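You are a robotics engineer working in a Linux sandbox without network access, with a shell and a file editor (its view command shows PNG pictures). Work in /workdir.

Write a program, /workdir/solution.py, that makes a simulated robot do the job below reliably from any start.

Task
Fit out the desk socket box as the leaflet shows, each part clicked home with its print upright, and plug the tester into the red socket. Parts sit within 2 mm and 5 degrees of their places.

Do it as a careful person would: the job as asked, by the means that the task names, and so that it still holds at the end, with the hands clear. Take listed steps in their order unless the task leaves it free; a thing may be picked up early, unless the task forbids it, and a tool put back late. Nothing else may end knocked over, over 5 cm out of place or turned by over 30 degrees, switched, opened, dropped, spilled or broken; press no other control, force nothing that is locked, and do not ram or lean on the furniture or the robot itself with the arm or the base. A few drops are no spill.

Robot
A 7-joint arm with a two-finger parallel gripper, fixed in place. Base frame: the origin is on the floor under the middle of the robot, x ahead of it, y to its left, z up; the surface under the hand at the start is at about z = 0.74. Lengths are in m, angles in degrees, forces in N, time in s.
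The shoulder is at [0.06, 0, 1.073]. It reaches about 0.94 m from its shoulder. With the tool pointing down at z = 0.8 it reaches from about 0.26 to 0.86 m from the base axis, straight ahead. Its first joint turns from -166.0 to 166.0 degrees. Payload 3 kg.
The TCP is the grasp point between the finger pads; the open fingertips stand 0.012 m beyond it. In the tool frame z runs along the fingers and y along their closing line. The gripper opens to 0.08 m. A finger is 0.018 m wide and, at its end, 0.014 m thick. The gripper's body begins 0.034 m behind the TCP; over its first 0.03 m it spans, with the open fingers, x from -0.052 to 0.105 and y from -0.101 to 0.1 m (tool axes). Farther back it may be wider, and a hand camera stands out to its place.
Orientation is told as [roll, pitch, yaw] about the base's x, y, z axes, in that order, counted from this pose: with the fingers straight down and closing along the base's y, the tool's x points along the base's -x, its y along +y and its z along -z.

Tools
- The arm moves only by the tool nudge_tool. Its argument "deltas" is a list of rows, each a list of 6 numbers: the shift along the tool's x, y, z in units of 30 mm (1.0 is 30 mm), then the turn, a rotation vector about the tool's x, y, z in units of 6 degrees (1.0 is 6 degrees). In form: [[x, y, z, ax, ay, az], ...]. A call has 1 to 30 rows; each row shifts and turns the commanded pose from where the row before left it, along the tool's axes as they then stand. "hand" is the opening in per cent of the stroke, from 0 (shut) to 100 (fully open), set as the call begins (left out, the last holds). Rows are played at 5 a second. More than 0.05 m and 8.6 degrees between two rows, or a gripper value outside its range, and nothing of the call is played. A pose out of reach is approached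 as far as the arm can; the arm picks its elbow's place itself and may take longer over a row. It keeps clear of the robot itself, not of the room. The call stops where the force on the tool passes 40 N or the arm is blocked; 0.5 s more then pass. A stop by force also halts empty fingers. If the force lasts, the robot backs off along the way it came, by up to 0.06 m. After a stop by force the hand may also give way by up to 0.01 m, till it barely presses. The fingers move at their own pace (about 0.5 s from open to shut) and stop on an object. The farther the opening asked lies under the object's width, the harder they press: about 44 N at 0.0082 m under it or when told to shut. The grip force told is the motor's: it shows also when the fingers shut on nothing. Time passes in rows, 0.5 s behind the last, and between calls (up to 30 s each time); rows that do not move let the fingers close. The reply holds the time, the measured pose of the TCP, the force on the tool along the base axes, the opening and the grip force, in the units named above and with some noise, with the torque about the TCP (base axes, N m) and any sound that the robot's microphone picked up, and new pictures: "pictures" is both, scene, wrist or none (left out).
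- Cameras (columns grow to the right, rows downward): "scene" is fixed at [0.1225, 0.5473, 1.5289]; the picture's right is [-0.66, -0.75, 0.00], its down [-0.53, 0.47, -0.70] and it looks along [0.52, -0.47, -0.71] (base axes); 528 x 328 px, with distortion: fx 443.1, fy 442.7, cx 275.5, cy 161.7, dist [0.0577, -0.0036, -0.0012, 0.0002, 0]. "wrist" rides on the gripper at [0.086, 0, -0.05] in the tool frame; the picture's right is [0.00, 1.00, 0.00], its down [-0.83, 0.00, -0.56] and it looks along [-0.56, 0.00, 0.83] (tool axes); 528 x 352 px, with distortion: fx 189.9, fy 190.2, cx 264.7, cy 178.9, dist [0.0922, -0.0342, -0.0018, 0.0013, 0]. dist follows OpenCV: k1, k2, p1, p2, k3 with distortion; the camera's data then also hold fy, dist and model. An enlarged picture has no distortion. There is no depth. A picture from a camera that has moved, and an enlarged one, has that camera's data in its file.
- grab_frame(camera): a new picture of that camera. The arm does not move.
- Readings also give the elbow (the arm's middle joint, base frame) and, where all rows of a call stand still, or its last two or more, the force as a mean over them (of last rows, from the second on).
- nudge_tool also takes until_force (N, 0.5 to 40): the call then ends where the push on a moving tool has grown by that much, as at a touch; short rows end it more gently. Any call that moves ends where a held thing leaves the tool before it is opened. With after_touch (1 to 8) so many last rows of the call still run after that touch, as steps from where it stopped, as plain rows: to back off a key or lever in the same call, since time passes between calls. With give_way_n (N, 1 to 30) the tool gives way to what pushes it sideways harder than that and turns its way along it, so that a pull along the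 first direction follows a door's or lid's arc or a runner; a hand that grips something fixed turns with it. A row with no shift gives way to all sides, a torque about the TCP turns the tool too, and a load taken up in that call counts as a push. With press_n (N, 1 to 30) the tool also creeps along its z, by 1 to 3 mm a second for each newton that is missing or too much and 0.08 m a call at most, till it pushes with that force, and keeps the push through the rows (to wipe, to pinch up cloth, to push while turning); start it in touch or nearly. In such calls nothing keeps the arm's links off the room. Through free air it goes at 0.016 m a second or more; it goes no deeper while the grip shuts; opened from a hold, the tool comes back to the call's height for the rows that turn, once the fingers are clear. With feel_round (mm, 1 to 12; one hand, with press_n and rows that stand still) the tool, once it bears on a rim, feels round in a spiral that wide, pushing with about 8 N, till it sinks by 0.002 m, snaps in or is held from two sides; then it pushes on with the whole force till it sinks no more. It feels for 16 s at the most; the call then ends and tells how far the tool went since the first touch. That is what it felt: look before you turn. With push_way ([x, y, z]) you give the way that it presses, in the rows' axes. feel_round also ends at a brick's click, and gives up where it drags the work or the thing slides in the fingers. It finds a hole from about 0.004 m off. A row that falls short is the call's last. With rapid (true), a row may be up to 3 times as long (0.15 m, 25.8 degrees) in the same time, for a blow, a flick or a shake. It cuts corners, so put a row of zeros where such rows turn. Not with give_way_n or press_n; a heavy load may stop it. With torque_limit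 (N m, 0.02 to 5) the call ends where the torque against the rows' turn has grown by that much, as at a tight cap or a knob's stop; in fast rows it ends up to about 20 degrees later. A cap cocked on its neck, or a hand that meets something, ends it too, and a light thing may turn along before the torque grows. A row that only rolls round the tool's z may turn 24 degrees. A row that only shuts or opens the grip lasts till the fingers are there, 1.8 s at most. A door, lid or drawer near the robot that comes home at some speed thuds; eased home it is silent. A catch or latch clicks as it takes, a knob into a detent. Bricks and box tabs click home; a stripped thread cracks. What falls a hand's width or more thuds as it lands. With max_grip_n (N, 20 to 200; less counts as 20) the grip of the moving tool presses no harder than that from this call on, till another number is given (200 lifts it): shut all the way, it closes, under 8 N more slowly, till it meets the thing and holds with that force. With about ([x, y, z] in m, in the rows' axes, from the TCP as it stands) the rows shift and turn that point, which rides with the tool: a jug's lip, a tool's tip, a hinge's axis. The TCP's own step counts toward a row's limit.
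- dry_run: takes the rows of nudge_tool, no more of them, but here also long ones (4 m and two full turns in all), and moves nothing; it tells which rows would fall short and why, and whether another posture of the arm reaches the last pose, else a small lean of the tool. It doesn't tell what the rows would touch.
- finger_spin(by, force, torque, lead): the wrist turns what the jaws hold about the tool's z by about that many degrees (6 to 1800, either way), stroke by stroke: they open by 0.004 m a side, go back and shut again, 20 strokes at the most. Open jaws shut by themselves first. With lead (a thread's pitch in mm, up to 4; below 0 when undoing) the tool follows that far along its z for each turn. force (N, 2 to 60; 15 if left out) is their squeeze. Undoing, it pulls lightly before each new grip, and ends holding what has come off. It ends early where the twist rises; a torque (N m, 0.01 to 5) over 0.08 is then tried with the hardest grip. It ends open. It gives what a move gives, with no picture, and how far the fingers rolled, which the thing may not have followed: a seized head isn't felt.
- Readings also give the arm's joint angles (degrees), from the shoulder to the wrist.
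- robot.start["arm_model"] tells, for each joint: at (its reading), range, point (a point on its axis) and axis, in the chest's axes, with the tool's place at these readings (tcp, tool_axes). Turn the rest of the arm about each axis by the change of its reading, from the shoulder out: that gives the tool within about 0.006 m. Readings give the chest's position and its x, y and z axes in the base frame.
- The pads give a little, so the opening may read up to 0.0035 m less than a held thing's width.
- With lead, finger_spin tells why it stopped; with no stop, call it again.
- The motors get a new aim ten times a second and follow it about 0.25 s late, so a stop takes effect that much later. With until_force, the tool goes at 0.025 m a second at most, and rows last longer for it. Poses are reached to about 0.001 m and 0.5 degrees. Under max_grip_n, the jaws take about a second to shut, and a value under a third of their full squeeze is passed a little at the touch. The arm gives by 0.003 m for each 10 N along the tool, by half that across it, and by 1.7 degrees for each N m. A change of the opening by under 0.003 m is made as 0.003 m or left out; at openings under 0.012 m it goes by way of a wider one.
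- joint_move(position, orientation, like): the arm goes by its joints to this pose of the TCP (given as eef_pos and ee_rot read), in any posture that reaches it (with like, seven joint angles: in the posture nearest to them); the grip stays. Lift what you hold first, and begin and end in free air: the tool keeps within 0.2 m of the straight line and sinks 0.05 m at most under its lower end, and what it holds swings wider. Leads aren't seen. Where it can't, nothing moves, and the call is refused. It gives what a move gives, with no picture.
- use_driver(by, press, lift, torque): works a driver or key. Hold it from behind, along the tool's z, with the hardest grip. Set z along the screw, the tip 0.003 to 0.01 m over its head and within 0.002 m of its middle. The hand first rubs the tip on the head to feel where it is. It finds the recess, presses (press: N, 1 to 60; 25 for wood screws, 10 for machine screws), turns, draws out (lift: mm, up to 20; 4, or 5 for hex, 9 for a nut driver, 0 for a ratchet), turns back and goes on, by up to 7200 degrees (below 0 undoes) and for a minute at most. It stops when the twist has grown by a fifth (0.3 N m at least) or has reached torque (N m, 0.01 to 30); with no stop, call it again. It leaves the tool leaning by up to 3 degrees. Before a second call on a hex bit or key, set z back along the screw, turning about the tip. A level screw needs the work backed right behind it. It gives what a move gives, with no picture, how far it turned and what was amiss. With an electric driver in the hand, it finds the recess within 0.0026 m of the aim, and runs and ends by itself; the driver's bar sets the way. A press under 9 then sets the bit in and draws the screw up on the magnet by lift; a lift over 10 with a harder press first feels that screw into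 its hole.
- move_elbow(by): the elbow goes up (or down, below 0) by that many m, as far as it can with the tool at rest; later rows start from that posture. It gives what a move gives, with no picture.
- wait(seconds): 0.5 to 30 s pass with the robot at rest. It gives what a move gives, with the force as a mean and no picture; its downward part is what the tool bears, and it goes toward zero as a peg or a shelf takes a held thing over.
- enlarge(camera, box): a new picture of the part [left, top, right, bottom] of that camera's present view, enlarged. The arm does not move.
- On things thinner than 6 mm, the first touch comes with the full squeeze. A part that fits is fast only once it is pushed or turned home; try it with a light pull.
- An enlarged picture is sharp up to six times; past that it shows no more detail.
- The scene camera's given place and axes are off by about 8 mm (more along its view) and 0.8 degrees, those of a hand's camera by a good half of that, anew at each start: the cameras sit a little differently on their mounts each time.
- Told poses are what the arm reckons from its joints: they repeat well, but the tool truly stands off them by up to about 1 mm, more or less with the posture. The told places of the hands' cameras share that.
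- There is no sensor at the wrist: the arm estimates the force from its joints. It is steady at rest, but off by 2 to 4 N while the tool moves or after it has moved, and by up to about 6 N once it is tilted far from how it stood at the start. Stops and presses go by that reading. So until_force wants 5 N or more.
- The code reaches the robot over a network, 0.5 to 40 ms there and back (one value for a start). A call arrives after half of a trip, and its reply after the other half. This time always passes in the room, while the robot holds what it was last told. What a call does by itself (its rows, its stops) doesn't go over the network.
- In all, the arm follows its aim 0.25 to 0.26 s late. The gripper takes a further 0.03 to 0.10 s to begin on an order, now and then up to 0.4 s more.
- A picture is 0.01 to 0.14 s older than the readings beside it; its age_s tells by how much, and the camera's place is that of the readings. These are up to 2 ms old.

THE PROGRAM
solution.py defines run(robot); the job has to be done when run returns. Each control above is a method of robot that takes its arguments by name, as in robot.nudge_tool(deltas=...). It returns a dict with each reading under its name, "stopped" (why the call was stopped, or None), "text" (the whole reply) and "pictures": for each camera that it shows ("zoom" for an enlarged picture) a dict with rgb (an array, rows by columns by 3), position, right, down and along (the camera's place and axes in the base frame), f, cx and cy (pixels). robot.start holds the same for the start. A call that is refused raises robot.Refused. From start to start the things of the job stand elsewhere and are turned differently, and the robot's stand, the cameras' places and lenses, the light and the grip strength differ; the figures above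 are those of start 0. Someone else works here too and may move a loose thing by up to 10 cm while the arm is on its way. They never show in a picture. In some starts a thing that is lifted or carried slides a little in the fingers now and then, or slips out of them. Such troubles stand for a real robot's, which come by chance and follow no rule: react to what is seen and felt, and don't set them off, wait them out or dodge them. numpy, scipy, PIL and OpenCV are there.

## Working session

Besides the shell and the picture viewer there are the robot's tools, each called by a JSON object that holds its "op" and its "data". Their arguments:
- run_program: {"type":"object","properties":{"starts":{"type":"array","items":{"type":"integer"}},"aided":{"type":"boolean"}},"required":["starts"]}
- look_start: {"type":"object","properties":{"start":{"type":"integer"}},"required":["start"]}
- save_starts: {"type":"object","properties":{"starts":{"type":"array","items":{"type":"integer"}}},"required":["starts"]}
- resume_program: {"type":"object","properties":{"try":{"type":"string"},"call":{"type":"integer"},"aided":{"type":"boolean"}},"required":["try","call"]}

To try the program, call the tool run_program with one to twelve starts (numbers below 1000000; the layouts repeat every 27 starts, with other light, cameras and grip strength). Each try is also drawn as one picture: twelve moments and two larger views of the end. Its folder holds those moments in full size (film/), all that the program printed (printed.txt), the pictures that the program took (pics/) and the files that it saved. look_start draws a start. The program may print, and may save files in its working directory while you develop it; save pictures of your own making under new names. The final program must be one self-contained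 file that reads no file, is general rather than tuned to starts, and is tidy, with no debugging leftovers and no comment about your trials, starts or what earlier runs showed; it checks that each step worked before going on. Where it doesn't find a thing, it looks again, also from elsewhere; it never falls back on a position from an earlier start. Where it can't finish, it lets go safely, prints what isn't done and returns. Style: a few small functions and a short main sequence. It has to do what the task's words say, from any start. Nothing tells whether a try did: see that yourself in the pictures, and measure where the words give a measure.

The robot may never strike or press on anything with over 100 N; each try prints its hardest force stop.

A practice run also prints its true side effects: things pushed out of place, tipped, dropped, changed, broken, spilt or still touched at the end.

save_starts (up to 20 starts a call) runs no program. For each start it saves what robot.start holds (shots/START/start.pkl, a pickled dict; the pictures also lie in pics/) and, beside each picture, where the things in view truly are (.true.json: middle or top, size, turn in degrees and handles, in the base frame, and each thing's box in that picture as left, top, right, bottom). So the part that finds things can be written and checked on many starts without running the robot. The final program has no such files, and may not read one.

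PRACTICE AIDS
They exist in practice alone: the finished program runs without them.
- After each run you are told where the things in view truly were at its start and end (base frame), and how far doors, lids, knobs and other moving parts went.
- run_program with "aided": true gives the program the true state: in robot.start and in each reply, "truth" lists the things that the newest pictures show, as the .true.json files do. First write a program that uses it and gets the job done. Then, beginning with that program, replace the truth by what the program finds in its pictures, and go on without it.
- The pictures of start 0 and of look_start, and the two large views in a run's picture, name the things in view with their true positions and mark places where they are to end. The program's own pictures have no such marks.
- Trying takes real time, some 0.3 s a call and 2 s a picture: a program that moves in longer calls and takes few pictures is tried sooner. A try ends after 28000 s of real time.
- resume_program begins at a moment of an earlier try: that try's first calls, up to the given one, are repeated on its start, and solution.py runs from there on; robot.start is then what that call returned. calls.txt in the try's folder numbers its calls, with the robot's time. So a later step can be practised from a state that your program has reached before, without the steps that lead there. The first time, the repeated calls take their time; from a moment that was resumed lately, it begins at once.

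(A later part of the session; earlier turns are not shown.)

```bash
cd /workdir && ls && wc -l src/*.py && cat build.sh
```

```text
__pycache__
build.sh
dev.py
dumplog.py
m1.py
m2.py
m3.py
m4.py
meas.py
mont.py
pics
resume.pkl
runs
shots
show.py
showm.py
slides.py
sm.sh
solution.py
src
start0
sub.py
t1.py
t10.py
t11.py
t12.py
t13.py
t14.py
t15.py
t16.py
t17.py
t18.py
t19.py
t2.py
t20.py
t21.py
t22.py
t23.py
t24.py
t25.py
t26.py
t3.py
t30.py
t31.py
t32.py
t33.py
t34.py
t35.py
t36.py
t37.py
t38.py
t4.py
t5.py
t6.py
t7.py
t8.py
t9.py
t_ik.py
tmp
tr.sh
   120 src/10_geom.py
   167 src/20_arm.py
   141 src/30_eye.py
   190 src/40_things.py
   292 src/50_fit.py
    53 src/55_tumble.py
    86 src/60_desk.py
   159 src/70_plan.py
   112 src/80_cell.py
   171 src/85_find.py
   248 src/90_job.py
    47 src/base0.py
   113 src/exp.py
    43 src/kin0.py
    18 src/x1.py
    13 src/x2.py
    10 src/x3.py
    10 src/x5.py
    32 src/x6.py
    15 src/x7.py
    19 src/x8.py
  2059 total
#!/bin/bash
cd /workdir; cat src/[0-9][0-9]_*.py "$@" > solution.py; python3 -m py_compile solution.py && wc -l solution.py
```

```bash
cd /workdir && cat src/10_geom.py src/20_arm.py
```

```text
"""Fit out the desk socket box: five modules, two jacks, the bezel, then the tester.

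Every thing is found by fitting its model to wrist-camera pictures. Parts that lie on their side
are stood up on the wooden block and taken again from above. A pose is a 4 x 4 matrix in the base
frame, lengths are in m and angles in degrees unless a name says otherwise.
"""
import collections
import contextlib
import functools
import itertools

import cv2
import numpy as np
from scipy.spatial import ConvexHull
from scipy.spatial.transform import Rotation

MM = 0.001
X, Y, Z = np.eye(3)
DESK_GUESS = 0.74


class Setback(Exception):
    """A step did not work, and has to be looked at anew."""


def require(condition, complaint):
    if not condition:
        raise Setback(complaint)


@contextlib.contextmanager
def setbacks_told():
    """Print a setback, and go on after the block that it ended."""
    try:
        yield
    except Setback as setback:
        print(f'Setback: {setback}.')


# ---------------------------------------------------------------- poses

def pose(rotation=np.eye(3), place=(0, 0, 0)):
    rotation, place = np.asarray(rotation, float), np.asarray(place, float)
    T = np.zeros(np.broadcast_shapes(rotation.shape[:-2], place.shape[:-1]) + (4, 4))
    T[..., :3, :3], T[..., :3, 3], T[..., 3, 3] = rotation, place, 1
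    return T


def shift(place):
    return pose(place=place)


def spin(vector):
    """Rotation matrices of rotation vectors in radians."""
    vector = np.asarray(vector, float)
    return Rotation.from_rotvec(vector.reshape(-1, 3)).as_matrix().reshape(vector.shape + (3,))


def turn(axis, angle):
    return pose(spin(np.radians(angle)[..., None] * axis))


def inverse(T):
    R = np.swapaxes(T[..., :3, :3], -1, -2)
    return pose(R, -(R @ T[..., :3, 3:])[..., 0])


def carry(T, points):
    return points @ np.swapaxes(T[..., :3, :3], -1, -2) + T[..., None, :3, 3]


def moved(T, step):
    """T shifted by step[:3] and turned about its own origin by step[3:] (radians), in outer axes."""
    return pose(spin(step[..., 3:]) @ T[..., :3, :3], T[..., :3, 3] + step[..., :3])


def step_between(A, B):
    return np.r_[B[:3, 3] - A[:3, 3], Rotation.from_matrix(B[:3, :3] @ A[:3, :3].T).as_rotvec()]


def gap(A, B):
    """Distance and angle between two poses."""
    step = step_between(A, B)
    return np.linalg.norm(step[:3]), np.degrees(np.linalg.norm(step[3:]))


def raised(T, height):
    return shift(height * Z) @ T


def upright(T):
    return T[2, 2] > 0.7


def upside_down(T):
    return T[2, 2] < -0.7


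def unit(v):
    return v / (np.linalg.norm(v, axis=-1, keepdims=True) + 1e-12)


def bearing(v):
    return np.degrees(np.arctan2(v[..., 1], v[..., 0]))


def grid(*axes):
    return np.stack(np.meshgrid(*axes, indexing='ij'), -1).reshape(-1, len(axes)).astype(float)


SIGNS = grid([-1, 1], [-1, 1], [-1, 1])
QUARTER_TURNS = pose(Rotation.create_group('O').as_matrix().round())
POINTING_DOWN = pose(np.diag([-1.0, 1.0, -1.0]))


def hand_turn(yaw, tilt=0.0):
    """The tool's attitude. A positive tilt lifts the camera's side of the hand."""
    return turn(Z, yaw) @ turn(Y, tilt) @ POINTING_DOWN


# ---------------------------------------------------------------- the arm

def told_pose(reply):
    rotation = Rotation.from_euler('xyz', reply['ee_rot'], degrees=True).as_matrix()
    return pose(rotation, reply['eef_pos']) @ POINTING_DOWN


def angle_about(axis, start, end):
    return np.arctan2(np.cross(start, end) @ axis, (start * end).sum(-1) - (start @ axis) * (end @ axis))


def two_turns(outer, inner, start, end, branch):
    """Angles about two square axes that take start to end; NaN where there are none."""
    a, b = end @ outer, start @ inner
    rest = (start * start).sum(-1) - a * a - b * b
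    c = branch * np.sqrt(np.where(rest > 0, rest, np.nan))
    middle = a[:, None] * outer + b[:, None] * inner + c[:, None] * np.cross(outer, inner)
    return angle_about(outer, middle, end), angle_about(inner, start, middle)


class Kinematics:
    """The arm's joints, from the model that comes with the start."""

    def __init__(self, start):
        model, chest = start['arm_model'], pose(np.array(start['chest axes']).T, start['chest position'])
        self.zero = np.array(model['at'])
        self.low, self.high = np.array(model['range']).T
        self.points = carry(chest, np.array(model['point']))
        self.axes = unit(np.array(model['axis']) @ chest[:3, :3].T)
        self.home = told_pose(start)
        self.shoulder, self.wrist = self.points[1], self.points[5]

    def joint(self, i, radians):
        K = np.cross(np.eye(3), self.axes[i])
        R = np.eye(3) + np.sin(radians)[:, None, None] * K + (1 - np.cos(radians))[:, None, None] * (K @ K)
        return pose(R, self.points[i] - R @ self.points[i])

    def forward(self, postures):
        """The tool's poses, and the centres of balls that cover the wrist and forearm."""
        T = np.eye(4)
        for i, angles in enumerate(np.radians(postures - self.zero).T):
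            T = T @ self.joint(i, angles)
            if i == 4:
                balls = [(0, 0), (0, 0.08), (0.09, 0.07), (0.18, 0.04), (0.27, 0)]
                forearm = carry(T, np.array([self.wrist - a * self.axes[4] + b * self.axes[5] for a, b in balls]))
        T = T @ self.home
        return T, np.concatenate([forearm, carry(T, np.outer([-0.135, -0.18, -0.24], Z))], 1)

    def tool_at(self, posture):
        return self.forward(posture[None])[0][0]

    def around(self, angle, radius, height):
        """Places at these bearings and distances from the shoulder."""
        return self.shoulder * [1, 1, 0] + np.asarray(radius)[..., None] * turn(Z, angle)[..., :3, 0] + height * Z

    def postures(self, T):
        """Joint angles that reach T, one row for each of many angles of the last joint."""
        last, wrist_branch, shoulder_branch = grid(np.arange(self.low[6] + 3.5, self.high[6], 3), [-1, 1], [-1, 1]).T
        q7 = np.radians(last - self.zero[6])
        chain = T @ inverse(self.home) @ self.joint(6, -q7)
        shoulder = carry(inverse(chain), self.shoulder[None])[:, 0] - self.wrist
        axis = self.axes[3]
        upper, fore = self.shoulder - self.points[3], self.wrist - self.points[3]
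        cosine = (upper @ upper + fore @ fore - (shoulder ** 2).sum(1)) / (2 * np.sqrt(upper @ upper * (fore @ fore)))
        stretched = np.radians(self.zero[3]) - (angle_about(axis, -upper, fore) % (2 * np.pi))
        q4 = np.pi - np.arccos(np.where(abs(cosine) < 1, cosine, np.nan)) + stretched - np.radians(self.zero[3])
        bent = carry(self.joint(3, -q4), self.shoulder[None])[:, 0] - self.wrist
        q5, q6 = two_turns(self.axes[4], self.axes[5], shoulder, bent, wrist_branch)
        R = (chain @ self.joint(5, -q6) @ self.joint(4, -q5) @ self.joint(3, -q4))[:, :3, :3]
        q1, q2 = two_turns(self.axes[0], self.axes[1], np.tile(self.axes[2], (len(R), 1)), R @ self.axes[2],
                           shoulder_branch)
        R = (self.joint(1, -q2) @ self.joint(0, -q1))[:, :3, :3] @ R
        q3 = angle_about(self.axes[2], self.axes[3], R @ self.axes[3])
        middle = (self.low + self.high) / 2
        q = (np.degrees(np.c_[q1, q2, q3, q4, q5, q6, q7]) + self.zero - middle + 180) % 360 - 180 + middle
        clear_of_stand = (q[:, 0] < 113) & (q[:, 1] > -42)
        return q[((q > self.low + 3) & (q < self.high - 3)).all(1) & clear_of_stand]

    def solve(self, T, near=None):
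        """The easiest posture for T and its strain, or None. With near, one that is close to that."""
        q = self.postures(T)
        if not len(q):
            return None, np.inf
        slack = np.minimum(q - self.low, self.high - q)
        strain = ((np.maximum(25 - slack, 0) / 15) ** 2).sum(1) + (q[:, 2] / 45) ** 2 + (q[:, 4] / 110) ** 4
        strain += (np.maximum(42 - q[:, 3], 0) / 10) ** 2 + (np.maximum(12 - q[:, 5], 0) / 15) ** 2
        best = np.argmin(strain if near is None else strain + (((q - near) / 15) ** 2).sum(1))
        return q[best], strain[best]


class Arm:
    """The robot's motions. aim is the commanded pose, tool the measured one."""

    def __init__(self, robot):
        self.robot = robot
        self.kinematics = Kinematics(robot.start)
        self.clicked = False
        self.read(robot.start)
        self.aim = self.tool

    def read(self, reply):
        self.tool, self.posture = told_pose(reply), np.array(reply['joint angles'])
        self.force, self.width = np.array(reply['force']), reply['grip_width']
        self.stopped = reply['stopped']
        self.clicked |= any(sound in str(reply.get('heard')) for sound in ('snap', 'click'))
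        if self.stopped:
            self.aim = self.tool

    def follow(self, path, **options):
        """Move through a list of poses, one a row. False if something stopped it."""
        for first in range(0, len(path), 30):
            rows = []
            for T in path[first:first + 30]:
                step, R = step_between(self.aim, T), self.aim[:3, :3]
                rows.append(np.r_[step[:3] @ R / 0.03, np.degrees(step[3:] @ R) / 6].tolist())
                self.aim = T
            self.read(self.robot.nudge_tool(deltas=rows, **options))
            if self.stopped:
                return False
        return True

    def glide(self, target, pace=0.03, **options):
        """A straight move at pace m a row. False if something stopped it."""
        distance, angle = gap(self.aim, target)
        shares = np.linspace(0, 1, int(max(distance / pace, angle / 7)) + 2)[1:]
        return self.follow(moved(self.aim, np.outer(shares, step_between(self.aim, target))), **options)

    def settle(self, target):
        """A short, exact move: what the joints fall short by is added to the aim."""
        self.glide(target, 0.01)
        for _ in range(3):
            distance, angle = gap(self.tool, target)
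            if distance > 0.35 * MM or angle > 0.25:
                self.glide(moved(self.aim, 0.7 * step_between(self.tool, target)))

    def sink(self, depth, force, pace=1.5 * MM, up=Z):
        """Straight down, until the push has grown by force. False if it has."""
        return self.glide(shift(-depth * up) @ self.aim, pace, until_force=force)

    def wiggle(self, centre, radius):
        """Circle twice round a pose, twisting a little to and fro."""
        angles = np.linspace(0, 4 * np.pi, 24)[:, None]
        twists = np.radians(0.6) * np.sin(2.25 * angles) * Z
        self.follow(moved(centre, np.c_[radius * (np.cos(angles) * X + np.sin(angles) * Y), twists]))

    def swing(self, target, posture, splits=2):
        """A move by the joints; in halves if it is refused as a whole. False if it is still refused, or stopped."""
        angles = Rotation.from_matrix((target @ POINTING_DOWN)[:3, :3]).as_euler('xyz', degrees=True)
        self.stopped = None
        try:
            reply = self.robot.joint_move(position=target[:3, 3].tolist(), orientation=angles.tolist(),
                                          like=posture.tolist())
        except self.robot.Refused:
            middle = (self.posture + posture) / 2
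            halves = (self.kinematics.tool_at(middle), middle), (target, posture)
            return splits > 0 and all(self.swing(*half, splits - 1) for half in halves)
        self.aim = target
        self.read(reply)
        return not self.stopped

    def grip(self, width):
        """Open the fingers or shut them, gently. A jolt halts them, and then they are told again."""
        for _ in range(3):
            if self.follow([self.aim], hand=float(np.clip(width / 0.08, 0, 1)) * 100, max_grip_n=100):
                break
```

```bash
cd /workdir && cat src/30_eye.py src/40_things.py
```

```text
# ---------------------------------------------------------------- pictures

COLOURS = dict(desk=(109, 130, 109), white=(188, 184, 174), red=(152, 50, 46), cream=(200, 189, 165),
               grey=(141, 140, 140), black=(54, 55, 54), yellow=(208, 175, 45), blue=(60, 88, 156),
               orange=(216, 130, 56), wood=(189, 158, 122), metal=(177, 176, 173), paper=(163, 153, 141),
               slate=(73, 75, 76))
HOLE, INK, ROCKER = 0.22, (24, 24, 24), (45, 115, 68)
DESK_TONES = [(114, 130, 114), (109, 130, 109), (103, 130, 104), (97, 130, 99)]
DESK_GLOW = np.array([0.95, 1.05, 0.95])


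def with_glare(rgb):
    return [rgb + share * (rgb.max() - rgb) for share in ((0, 0.2, 0.35) if np.ptp(rgb) > 90 else (0, 0.2))]


def camera_pose(picture):
    axes = np.c_[picture['right'], picture['down'], picture['along']]
    return pose(Rotation.from_matrix(axes).as_matrix(), picture['position'])


def sample(image, uv):
    """The image's values at pixel places uv (any shape, 2)."""
    flat = np.resize(np.clip(uv, -1, 1e4).astype(np.float32), (uv.size // 2048 + 1, 1024, 2))
    values = cv2.remap(image, flat, None, cv2.INTER_LINEAR, borderMode=cv2.BORDER_REPLICATE)
    return values.reshape((-1,) + image.shape[2:])[:uv.size // 2].reshape(uv.shape[:-1] + image.shape[2:])


def finger_solids(tool, width):
    pieces = [((0, 7, 2), (9.5, 8, 10.5)), ((0, 14, -22), (13, 13, 15))]
    return [(tool @ shift((np.array(middle) * MM + width / 2 * Y) * [1, side, 1]), np.array(half) * MM)
            for middle, half in pieces for side in (-1, 1)]


def solids_of(things, but=None):
    """The things that have been found, each as a pose and a half size."""
    return [(thing.pose, thing.half) for thing in things if thing is not but and thing.pose is not None]


class View:
    """One enlarged picture of the wrist camera, with the fingers as they then stood."""

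    def __init__(self, eye, picture):
        self.eye, self.tool, self.fingers = eye, eye.arm.tool, finger_solids(eye.arm.tool, eye.arm.width)
        self.told = camera_pose(picture)
        self.f, self.centre = picture['f'], np.array([picture['cx'], picture['cy']]) - 0.5
        self.image = cv2.GaussianBlur(picture['rgb'].astype(np.float32), (0, 0), 0.6)
        self.size = np.array(self.image.shape[1::-1])
        self.likenesses = {}

    @property
    def camera(self):
        return self.told @ self.eye.correction

    def pixels(self, points):
        """Where points of the camera's own frame are seen."""
        return points[..., :2] / np.maximum(points[..., 2:], 0.005) * self.f + self.centre

    def project(self, points):
        return self.pixels(carry(inverse(self.camera), points))

    def pixel_size(self, point):
        return np.linalg.norm(point - self.camera[:3, 3]) / self.f

    def shows(self, points, clear_of=()):
        """Which points lie in the picture, and outside the outlines of these solids."""
        uv = self.project(points)
        inside = ((uv > 3) & (uv < self.size - 4)).all(-1)
        if clear_of:
            mask = np.zeros(self.size[::-1], np.float32)
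            for T, half in clear_of:
                cv2.fillConvexPoly(mask, cv2.convexHull(self.project(carry(T, SIGNS * half)).astype(np.int32)), 1)
            inside &= sample(mask, uv) < 0.5
        return inside

    def likeness(self, *colours):
        """From 0 to 1 at each pixel: how well a top face in one of these colours explains it, against all else."""
        if not self.likenesses:
            pixels = (self.image * self.eye.balance).reshape(-1, 3).T
            power = (pixels ** 2).sum(0) + 1.2e-4 * (pixels.sum(0) + 150) ** 2

            def misfit(looks, dimmest, brightest):
                looks = np.float32(looks)
                dot, square = looks @ pixels, (looks ** 2).sum(1, keepdims=True)
                light = np.clip(dot / square, dimmest, brightest)
                return (power - light * (2 * dot - light * square)).min(0)

            misfits = {name: misfit(with_glare(np.array(rgb)), 0.55, 1.5) for name, rgb in COLOURS.items()}
            misfits['desk'] = misfit(DESK_TONES, 0.42, 1.6)
            misfits['black'] = np.minimum(misfits['black'], misfit([ROCKER], 0.55, 1.5))
            best = np.min([*misfits.values(), misfit(DESK_GLOW * [*COLOURS.values()], 0.15, 0.5)], 0)
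            self.likenesses = {name: (best / value).reshape(self.size[::-1]) for name, value in misfits.items()}
        return functools.reduce(np.maximum, map(self.likenesses.get, colours))

    def bare(self):
        """From 0 to 1 at each pixel: whether it is green, and no darker than what lies round it."""
        red, green, blue = cv2.split(cv2.GaussianBlur(self.image * self.eye.balance, (0, 0), 0.8))
        lit = green > 0.7 * cv2.medianBlur(np.uint8(green.clip(0, 255)), 31)
        return np.clip(((2 * green - red - blue) / (2 * green + 10) - 0.07) / 0.04, 0, 1) * lit


class Eye:
    """The wrist camera. correction is how it truly sits, as seen from its told place."""

    def __init__(self, robot, arm, desk):
        self.robot, self.arm, self.desk = robot, arm, desk
        self.lens = robot.start['pictures']['wrist']
        self.size = np.array(self.lens['rgb'].shape[1::-1])
        self.mount = inverse(arm.tool) @ camera_pose(self.lens)
        self.correction, self.balance = np.eye(4), np.ones(3, np.float32)

    def enlarge(self, low, high):
        reply = self.robot.enlarge(camera='wrist', box=[int(v) for v in (*low, *high)])
        return View(self, reply['pictures']['zoom'])

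    def wide(self):
        return self.enlarge((0, 0), self.size)

    def look(self, points):
        """A picture that these points just fit into."""
        q = carry(inverse(self.arm.tool @ self.mount @ self.correction), points)
        xy = np.clip(q[:, :2] / np.maximum(q[:, 2:], 0.02), -1.3, 1.3)
        square, (k1, k2) = (xy ** 2).sum(1, keepdims=True), self.lens['dist'][:2]
        uv = xy * (1 + k1 * square + k2 * square ** 2) * self.lens['f'] + [self.lens['cx'], self.lens['cy']]
        size = self.size * np.clip((np.ptp(uv, axis=0) / self.size).max(), 0.17, 1)
        low = np.clip((uv.min(0) + uv.max(0) - size) / 2, 0, self.size - size)
        return self.enlarge(low, low + size)

    def balance_on_desk(self, view):
        pixels = view.image.reshape(-1, 3)
        green = pixels[(pixels[:, 1] > 1.12 * pixels[:, 0]) & (pixels[:, 1] > pixels[:, 2])]
        if len(green) > len(pixels) / 20:
            self.balance = np.float32(COLOURS['desk'] / np.percentile(green, 70, axis=0))

    def tool_pose(self, attitude, point, distance, above_centre=12.0):
        """The tool's pose from which the point is seen, so many degrees above the picture's centre."""
        camera = attitude @ self.mount
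        ray = (camera @ turn(X, above_centre))[..., :3, 2]
        return shift(point - distance * ray - camera[..., :3, 3]) @ attitude


# ---------------------------------------------------------------- the things (sizes in mm)

WIDE, NARROW = 18 * MM, 8 * MM


# A piece of a thing to shut the fingers on, so far along its x. With a skew, they turn the thing as they shut.
Handle = collections.namedtuple('Handle', 'x half play skew', defaults=(0,))
BEZEL_RAILS = [Handle(x * MM, np.array([32, 29, 6]) * MM, WIDE) for x in (-90, -45, 45, 90)]
BEZEL_BARS = [Handle(x * MM, np.array([half, 32, 6]) * MM, NARROW)
              for x, half in ((0, 29.8), (-99.3, 22.8), (-53.2, 29.9), (41.8, 18.5), (114.5, 7.5))]


def rectangle(x, y, width, height):
    return np.array([[-1, -1], [1, -1], [1, 1], [-1, 1]]) * [width / 2, height / 2] + [x, y]


def disc(x, y, radius, sides=12):
    angles = np.linspace(0, 2 * np.pi, sides, endpoint=False)
    return radius * np.c_[np.cos(angles), np.sin(angles)] + [x, y]


def stack(*levels):
    """The corners of a solid, from its outlines at some heights."""
    return np.vstack([np.c_[outline, np.full(len(outline), z)] for outline, z in levels])


def chamfered(size, inset, rise):
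    x, y, z = size
    full = rectangle(0, 0, x, y)
    return stack((full, z / 2), (full, rise - z / 2), (rectangle(0, 0, x - 2 * inset, y - 2 * inset), -z / 2))


def rounded(size, radius):
    octant = unit(grid([0, 1], [0, 1], [0, 1])[1:]) * radius + np.array(size) / 2 - radius
    return (SIGNS[:, None] * octant).reshape(-1, 3)


def within(outline, points):
    sides, offsets = np.roll(outline, -1, 0) - outline, points[:, None, :2] - outline
    return (sides[:, 0] * offsets[..., 1] > sides[:, 1] * offsets[..., 0]).all(1)


def solid_edges(corners):
    """Each edge of a convex solid, with the normals of the faces that meet there."""
    hull = ConvexHull(corners)
    for face, neighbours in enumerate(hull.neighbors):
        for k, other in enumerate(neighbours):
            normals = hull.equations[[face, other], :3]
            if face < other and normals[0] @ normals[1] < 0.999:
                yield (*corners[np.delete(hull.simplices[face], k)], *normals)


class Mark:
    """A print or a hole in a thing's top. Its colour is one of its own, a shade of the thing's, or none."""

    def __init__(self, outline, colour=None, rise=0.0, sharp=True):
        self.outline, self.colour, self.rise, self.sharp = outline, colour, rise, sharp


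class Thing:
    """A block with its print on top (z), reading upright along y, and its pose once it is found."""

    def __init__(self, name, size, colour, marks=(), body=None, pins=(), dark_foot=False):
        self.name, self.colour, self.marks, self.dark_foot = name, colour, marks, dark_foot
        self.palettes = [(colour,), (colour, 'slate')] if dark_foot else [(colour,)]
        self.half = np.array(size) / 2 * MM
        self.corners = np.vstack([SIGNS * size / 2, *pins]) * MM
        self.pose, self.trail, self.fitted, self.misses = None, [], [], 0
        self.pins = PIN_LENGTH * MM if pins else 0
        self.long = bool(size[0] > 200)
        self.handle = Handle(0, self.half, WIDE)
        skewed_handles = [self.handle._replace(skew=skew) for skew in (-20, 20)]
        self.spare_handles = BEZEL_RAILS + BEZEL_BARS if self.long else skewed_handles
        self.attitudes = [Q for Q in QUARTER_TURNS if Q[2, 2] > 0 or not (self.long or colour == 'wood')]
        self.lookalikes = [Q for Q in self.attitudes if abs(abs(Q[:3, :3]) @ size - size).max() < 4.5]
        self.lay_edges(size, [SIGNS * size / 2 if body is None else body, *pins])
        self.lay_skin(np.array(size, float))

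    def marks_on(self, side):
        """The marks of the top (1), of the bottom (-1) or of another face (0). Windows go right through."""
        return [mark for mark in self.marks if side > 0 or side < 0 and mark.colour is None]

    def lay_edges(self, size, solids):
        edges = [edge for solid in solids for edge in solid_edges(solid)]
        for side in (1, -1):
            for mark in self.marks_on(side):
                loop = stack((mark.outline, side * size[2] / 2 + mark.rise))
                edges += [(a, b, side * Z, side * Z) for a, b in zip(loop, np.roll(loop, -1, 0)) if mark.sharp]
        rows, spacing = [], np.sqrt(max(size)) / 2
        for a, b, *normals in edges:
            count = int(np.linalg.norm(b - a) / spacing + 0.65)
            rows += [((a + (b - a) * (k + 0.5) / count) * MM, unit(b - a), *normals) for k in range(count)]
        self.edges = np.array(rows)

    def lay_skin(self, size):
        """Points all over the faces in a mixed order, with their colours."""
        self.faces, body = [], np.array(COLOURS[self.colour], float)
        self.spacing, inset = np.sqrt(size[0] * size[1]) / 40, min(1.5, size.max() / 32)
        for normal in np.vstack([np.eye(3), -np.eye(3)]):
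            ticks = [[n * s / 2] if n else np.linspace(inset - s / 2, s / 2 - inset, int(s / self.spacing) + 1)
                     for n, s in zip(normal, size)]
            points = np.random.default_rng(0).permutation(grid(*ticks))
            colours = np.tile(body, (len(points), 1))
            if self.dark_foot:
                colours[points[:, 2] < 0] = COLOURS['slate']
            for mark in self.marks_on(normal[2]):
                inside = within(mark.outline, points)
                colours[inside] = mark.colour * body if np.isscalar(mark.colour) else mark.colour or np.nan
                points[inside, 2] = size[2] / 2 + mark.rise
            known = ~np.isnan(colours[:, 0])
            self.faces.append((normal, points[known] * MM, colours[known]))

    def handles(self, T):
        """Where the thing is best taken at T. Only by its bars can the bezel be turned over."""
        return [self.handle, BEZEL_BARS[0]] if self.long and not upright(T) else [self.handle]

    def lose(self):
        if self.pose is not None:
            self.trail.append(self.pose[:3, 3])
        self.pose = None

    def outline(self, T, margin):
        return carry(T, SIGNS * (abs(self.corners).max(0) + margin))

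    def meets(self, points, margin):
        """Whether any point of each row lies within margin of the thing. Its windows are free."""
        inside = (abs(points) < self.half + margin).all(-1)
        for low, high in (mark.outline[::2] * MM for mark in self.marks_on(-1)):
            inside &= ((points[..., :2] < low + margin) | (points[..., :2] > high - margin)).any(-1)
        return inside.any(-1)

    def foot(self, T):
        return carry(T, self.corners)[:, 2].min()

    def resting(self, T, floor):
        """T, lifted or lowered until the thing stands on that height."""
        return raised(T, floor - self.foot(T))

    def ways_round(self, T):
        """The poses that have about the same outline as T, and rest on the same height."""
        return [self.resting(T @ Q, self.foot(T)) for Q in self.lookalikes]


BAYS = dict(switch=(-95.1, 23.3), white=(-53.1, 46), red=(0.0, 46), charger=(41.8, 23.4), data=(83.7, 46))
JACK_HOLES = dict(yellow=(-11.2, 3.0), blue=(11.2, 3.0))
PIN_PLACES, PIN_LENGTH = (-9.5, 9.5), 19


def make_module(name, width, colour, marks, dark_foot=False):
    size = (width, 45, 42)
    return Thing(name, size, colour, marks, chamfered(size, 1.3, 1.9), dark_foot=dark_foot)


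def make_jack(colour):
    size = (14.5, 16.5, 30.5)
    marks = [Mark(rectangle(0, 1.6, 11.4, 8), (40, 40, 40)), Mark(rectangle(0, -4, 5.6, 3.1), (40, 40, 40)),
             Mark(rectangle(0, 3.85, 8.8, 3.5), (108, 92, 56), sharp=False)]
    return Thing(colour + ' jack', size, colour, marks, chamfered(size, 1, 1.5))


def make_things():
    holes = [Mark(disc(x, 0, 2.7), HOLE) for x in PIN_PLACES]
    pins = [stack((disc(x, 0, 2.4, 8), -18), (disc(x, 0, 2.4, 8), -34), (disc(x, 0, 1.2, 8), -18 - PIN_LENGTH))
            for x in PIN_PLACES]
    light = (190, 200, 190)
    return dict(
        box=Thing('box', (244, 58, 40), 'metal', [Mark(rectangle(x, 0, w, 46)) for x, w in BAYS.values()]),
        block=Thing('wooden block', (54, 44, 26), 'wood', [Mark(disc(x, 0, 3.05), HOLE) for x in PIN_PLACES]),
        leaflet=Thing('leaflet', (422, 302, 3), 'paper'),
        bezel=Thing('bezel', (244, 58, 12), 'black', [Mark(rectangle(x, 0, w + 0.8, 46.6)) for x, w in BAYS.values()]),
        white=make_module('white socket', 45, 'white', holes, dark_foot=True),
        red=make_module('red socket', 45, 'red', holes, dark_foot=True),
        data=make_module('data module', 45, 'cream',
                         [Mark(rectangle(x, y, 15.1, 17.4), 0.28) for x, y in JACK_HOLES.values()]
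                         + [Mark(rectangle(0, -14, 22, 6), 0.72, sharp=False)]),
        charger=make_module('charger', 22.3, 'grey',
                            [Mark(rectangle(0, 10, 14, 5.7), (20, 25, 40)), Mark(rectangle(0, -2.7, 8.8, 3.5), INK),
                             Mark(rectangle(0, -13.5, 15, 5), 0.62, sharp=False)]),
        switch=make_module('switch', 22.3, 'black',
                           [Mark(rectangle(0, 0, 15.5, 30), ROCKER, 2), Mark(rectangle(0, 7.75, 2, 7.5), light, 2),
                            Mark(disc(0, -7.5, 3.5), light, 2), Mark(disc(0, -7.5, 2.2), ROCKER, 2, sharp=False)]),
        yellow=make_jack('yellow'),
        blue=make_jack('blue'),
        tester=Thing('tester', (38, 34, 36), 'orange',
                     [Mark(rectangle(0, 0, 28, 24), (40, 42, 44), 0.15),
                      Mark(rectangle(0, -6.25, 20, 5.5), (100, 100, 100), sharp=False),
                      *(Mark(disc(x, 5, 2.3), (95, 42, 40), sharp=False) for x in (-8, 0, 8))],
                     rounded((38, 34, 36), 4.8), pins))
```

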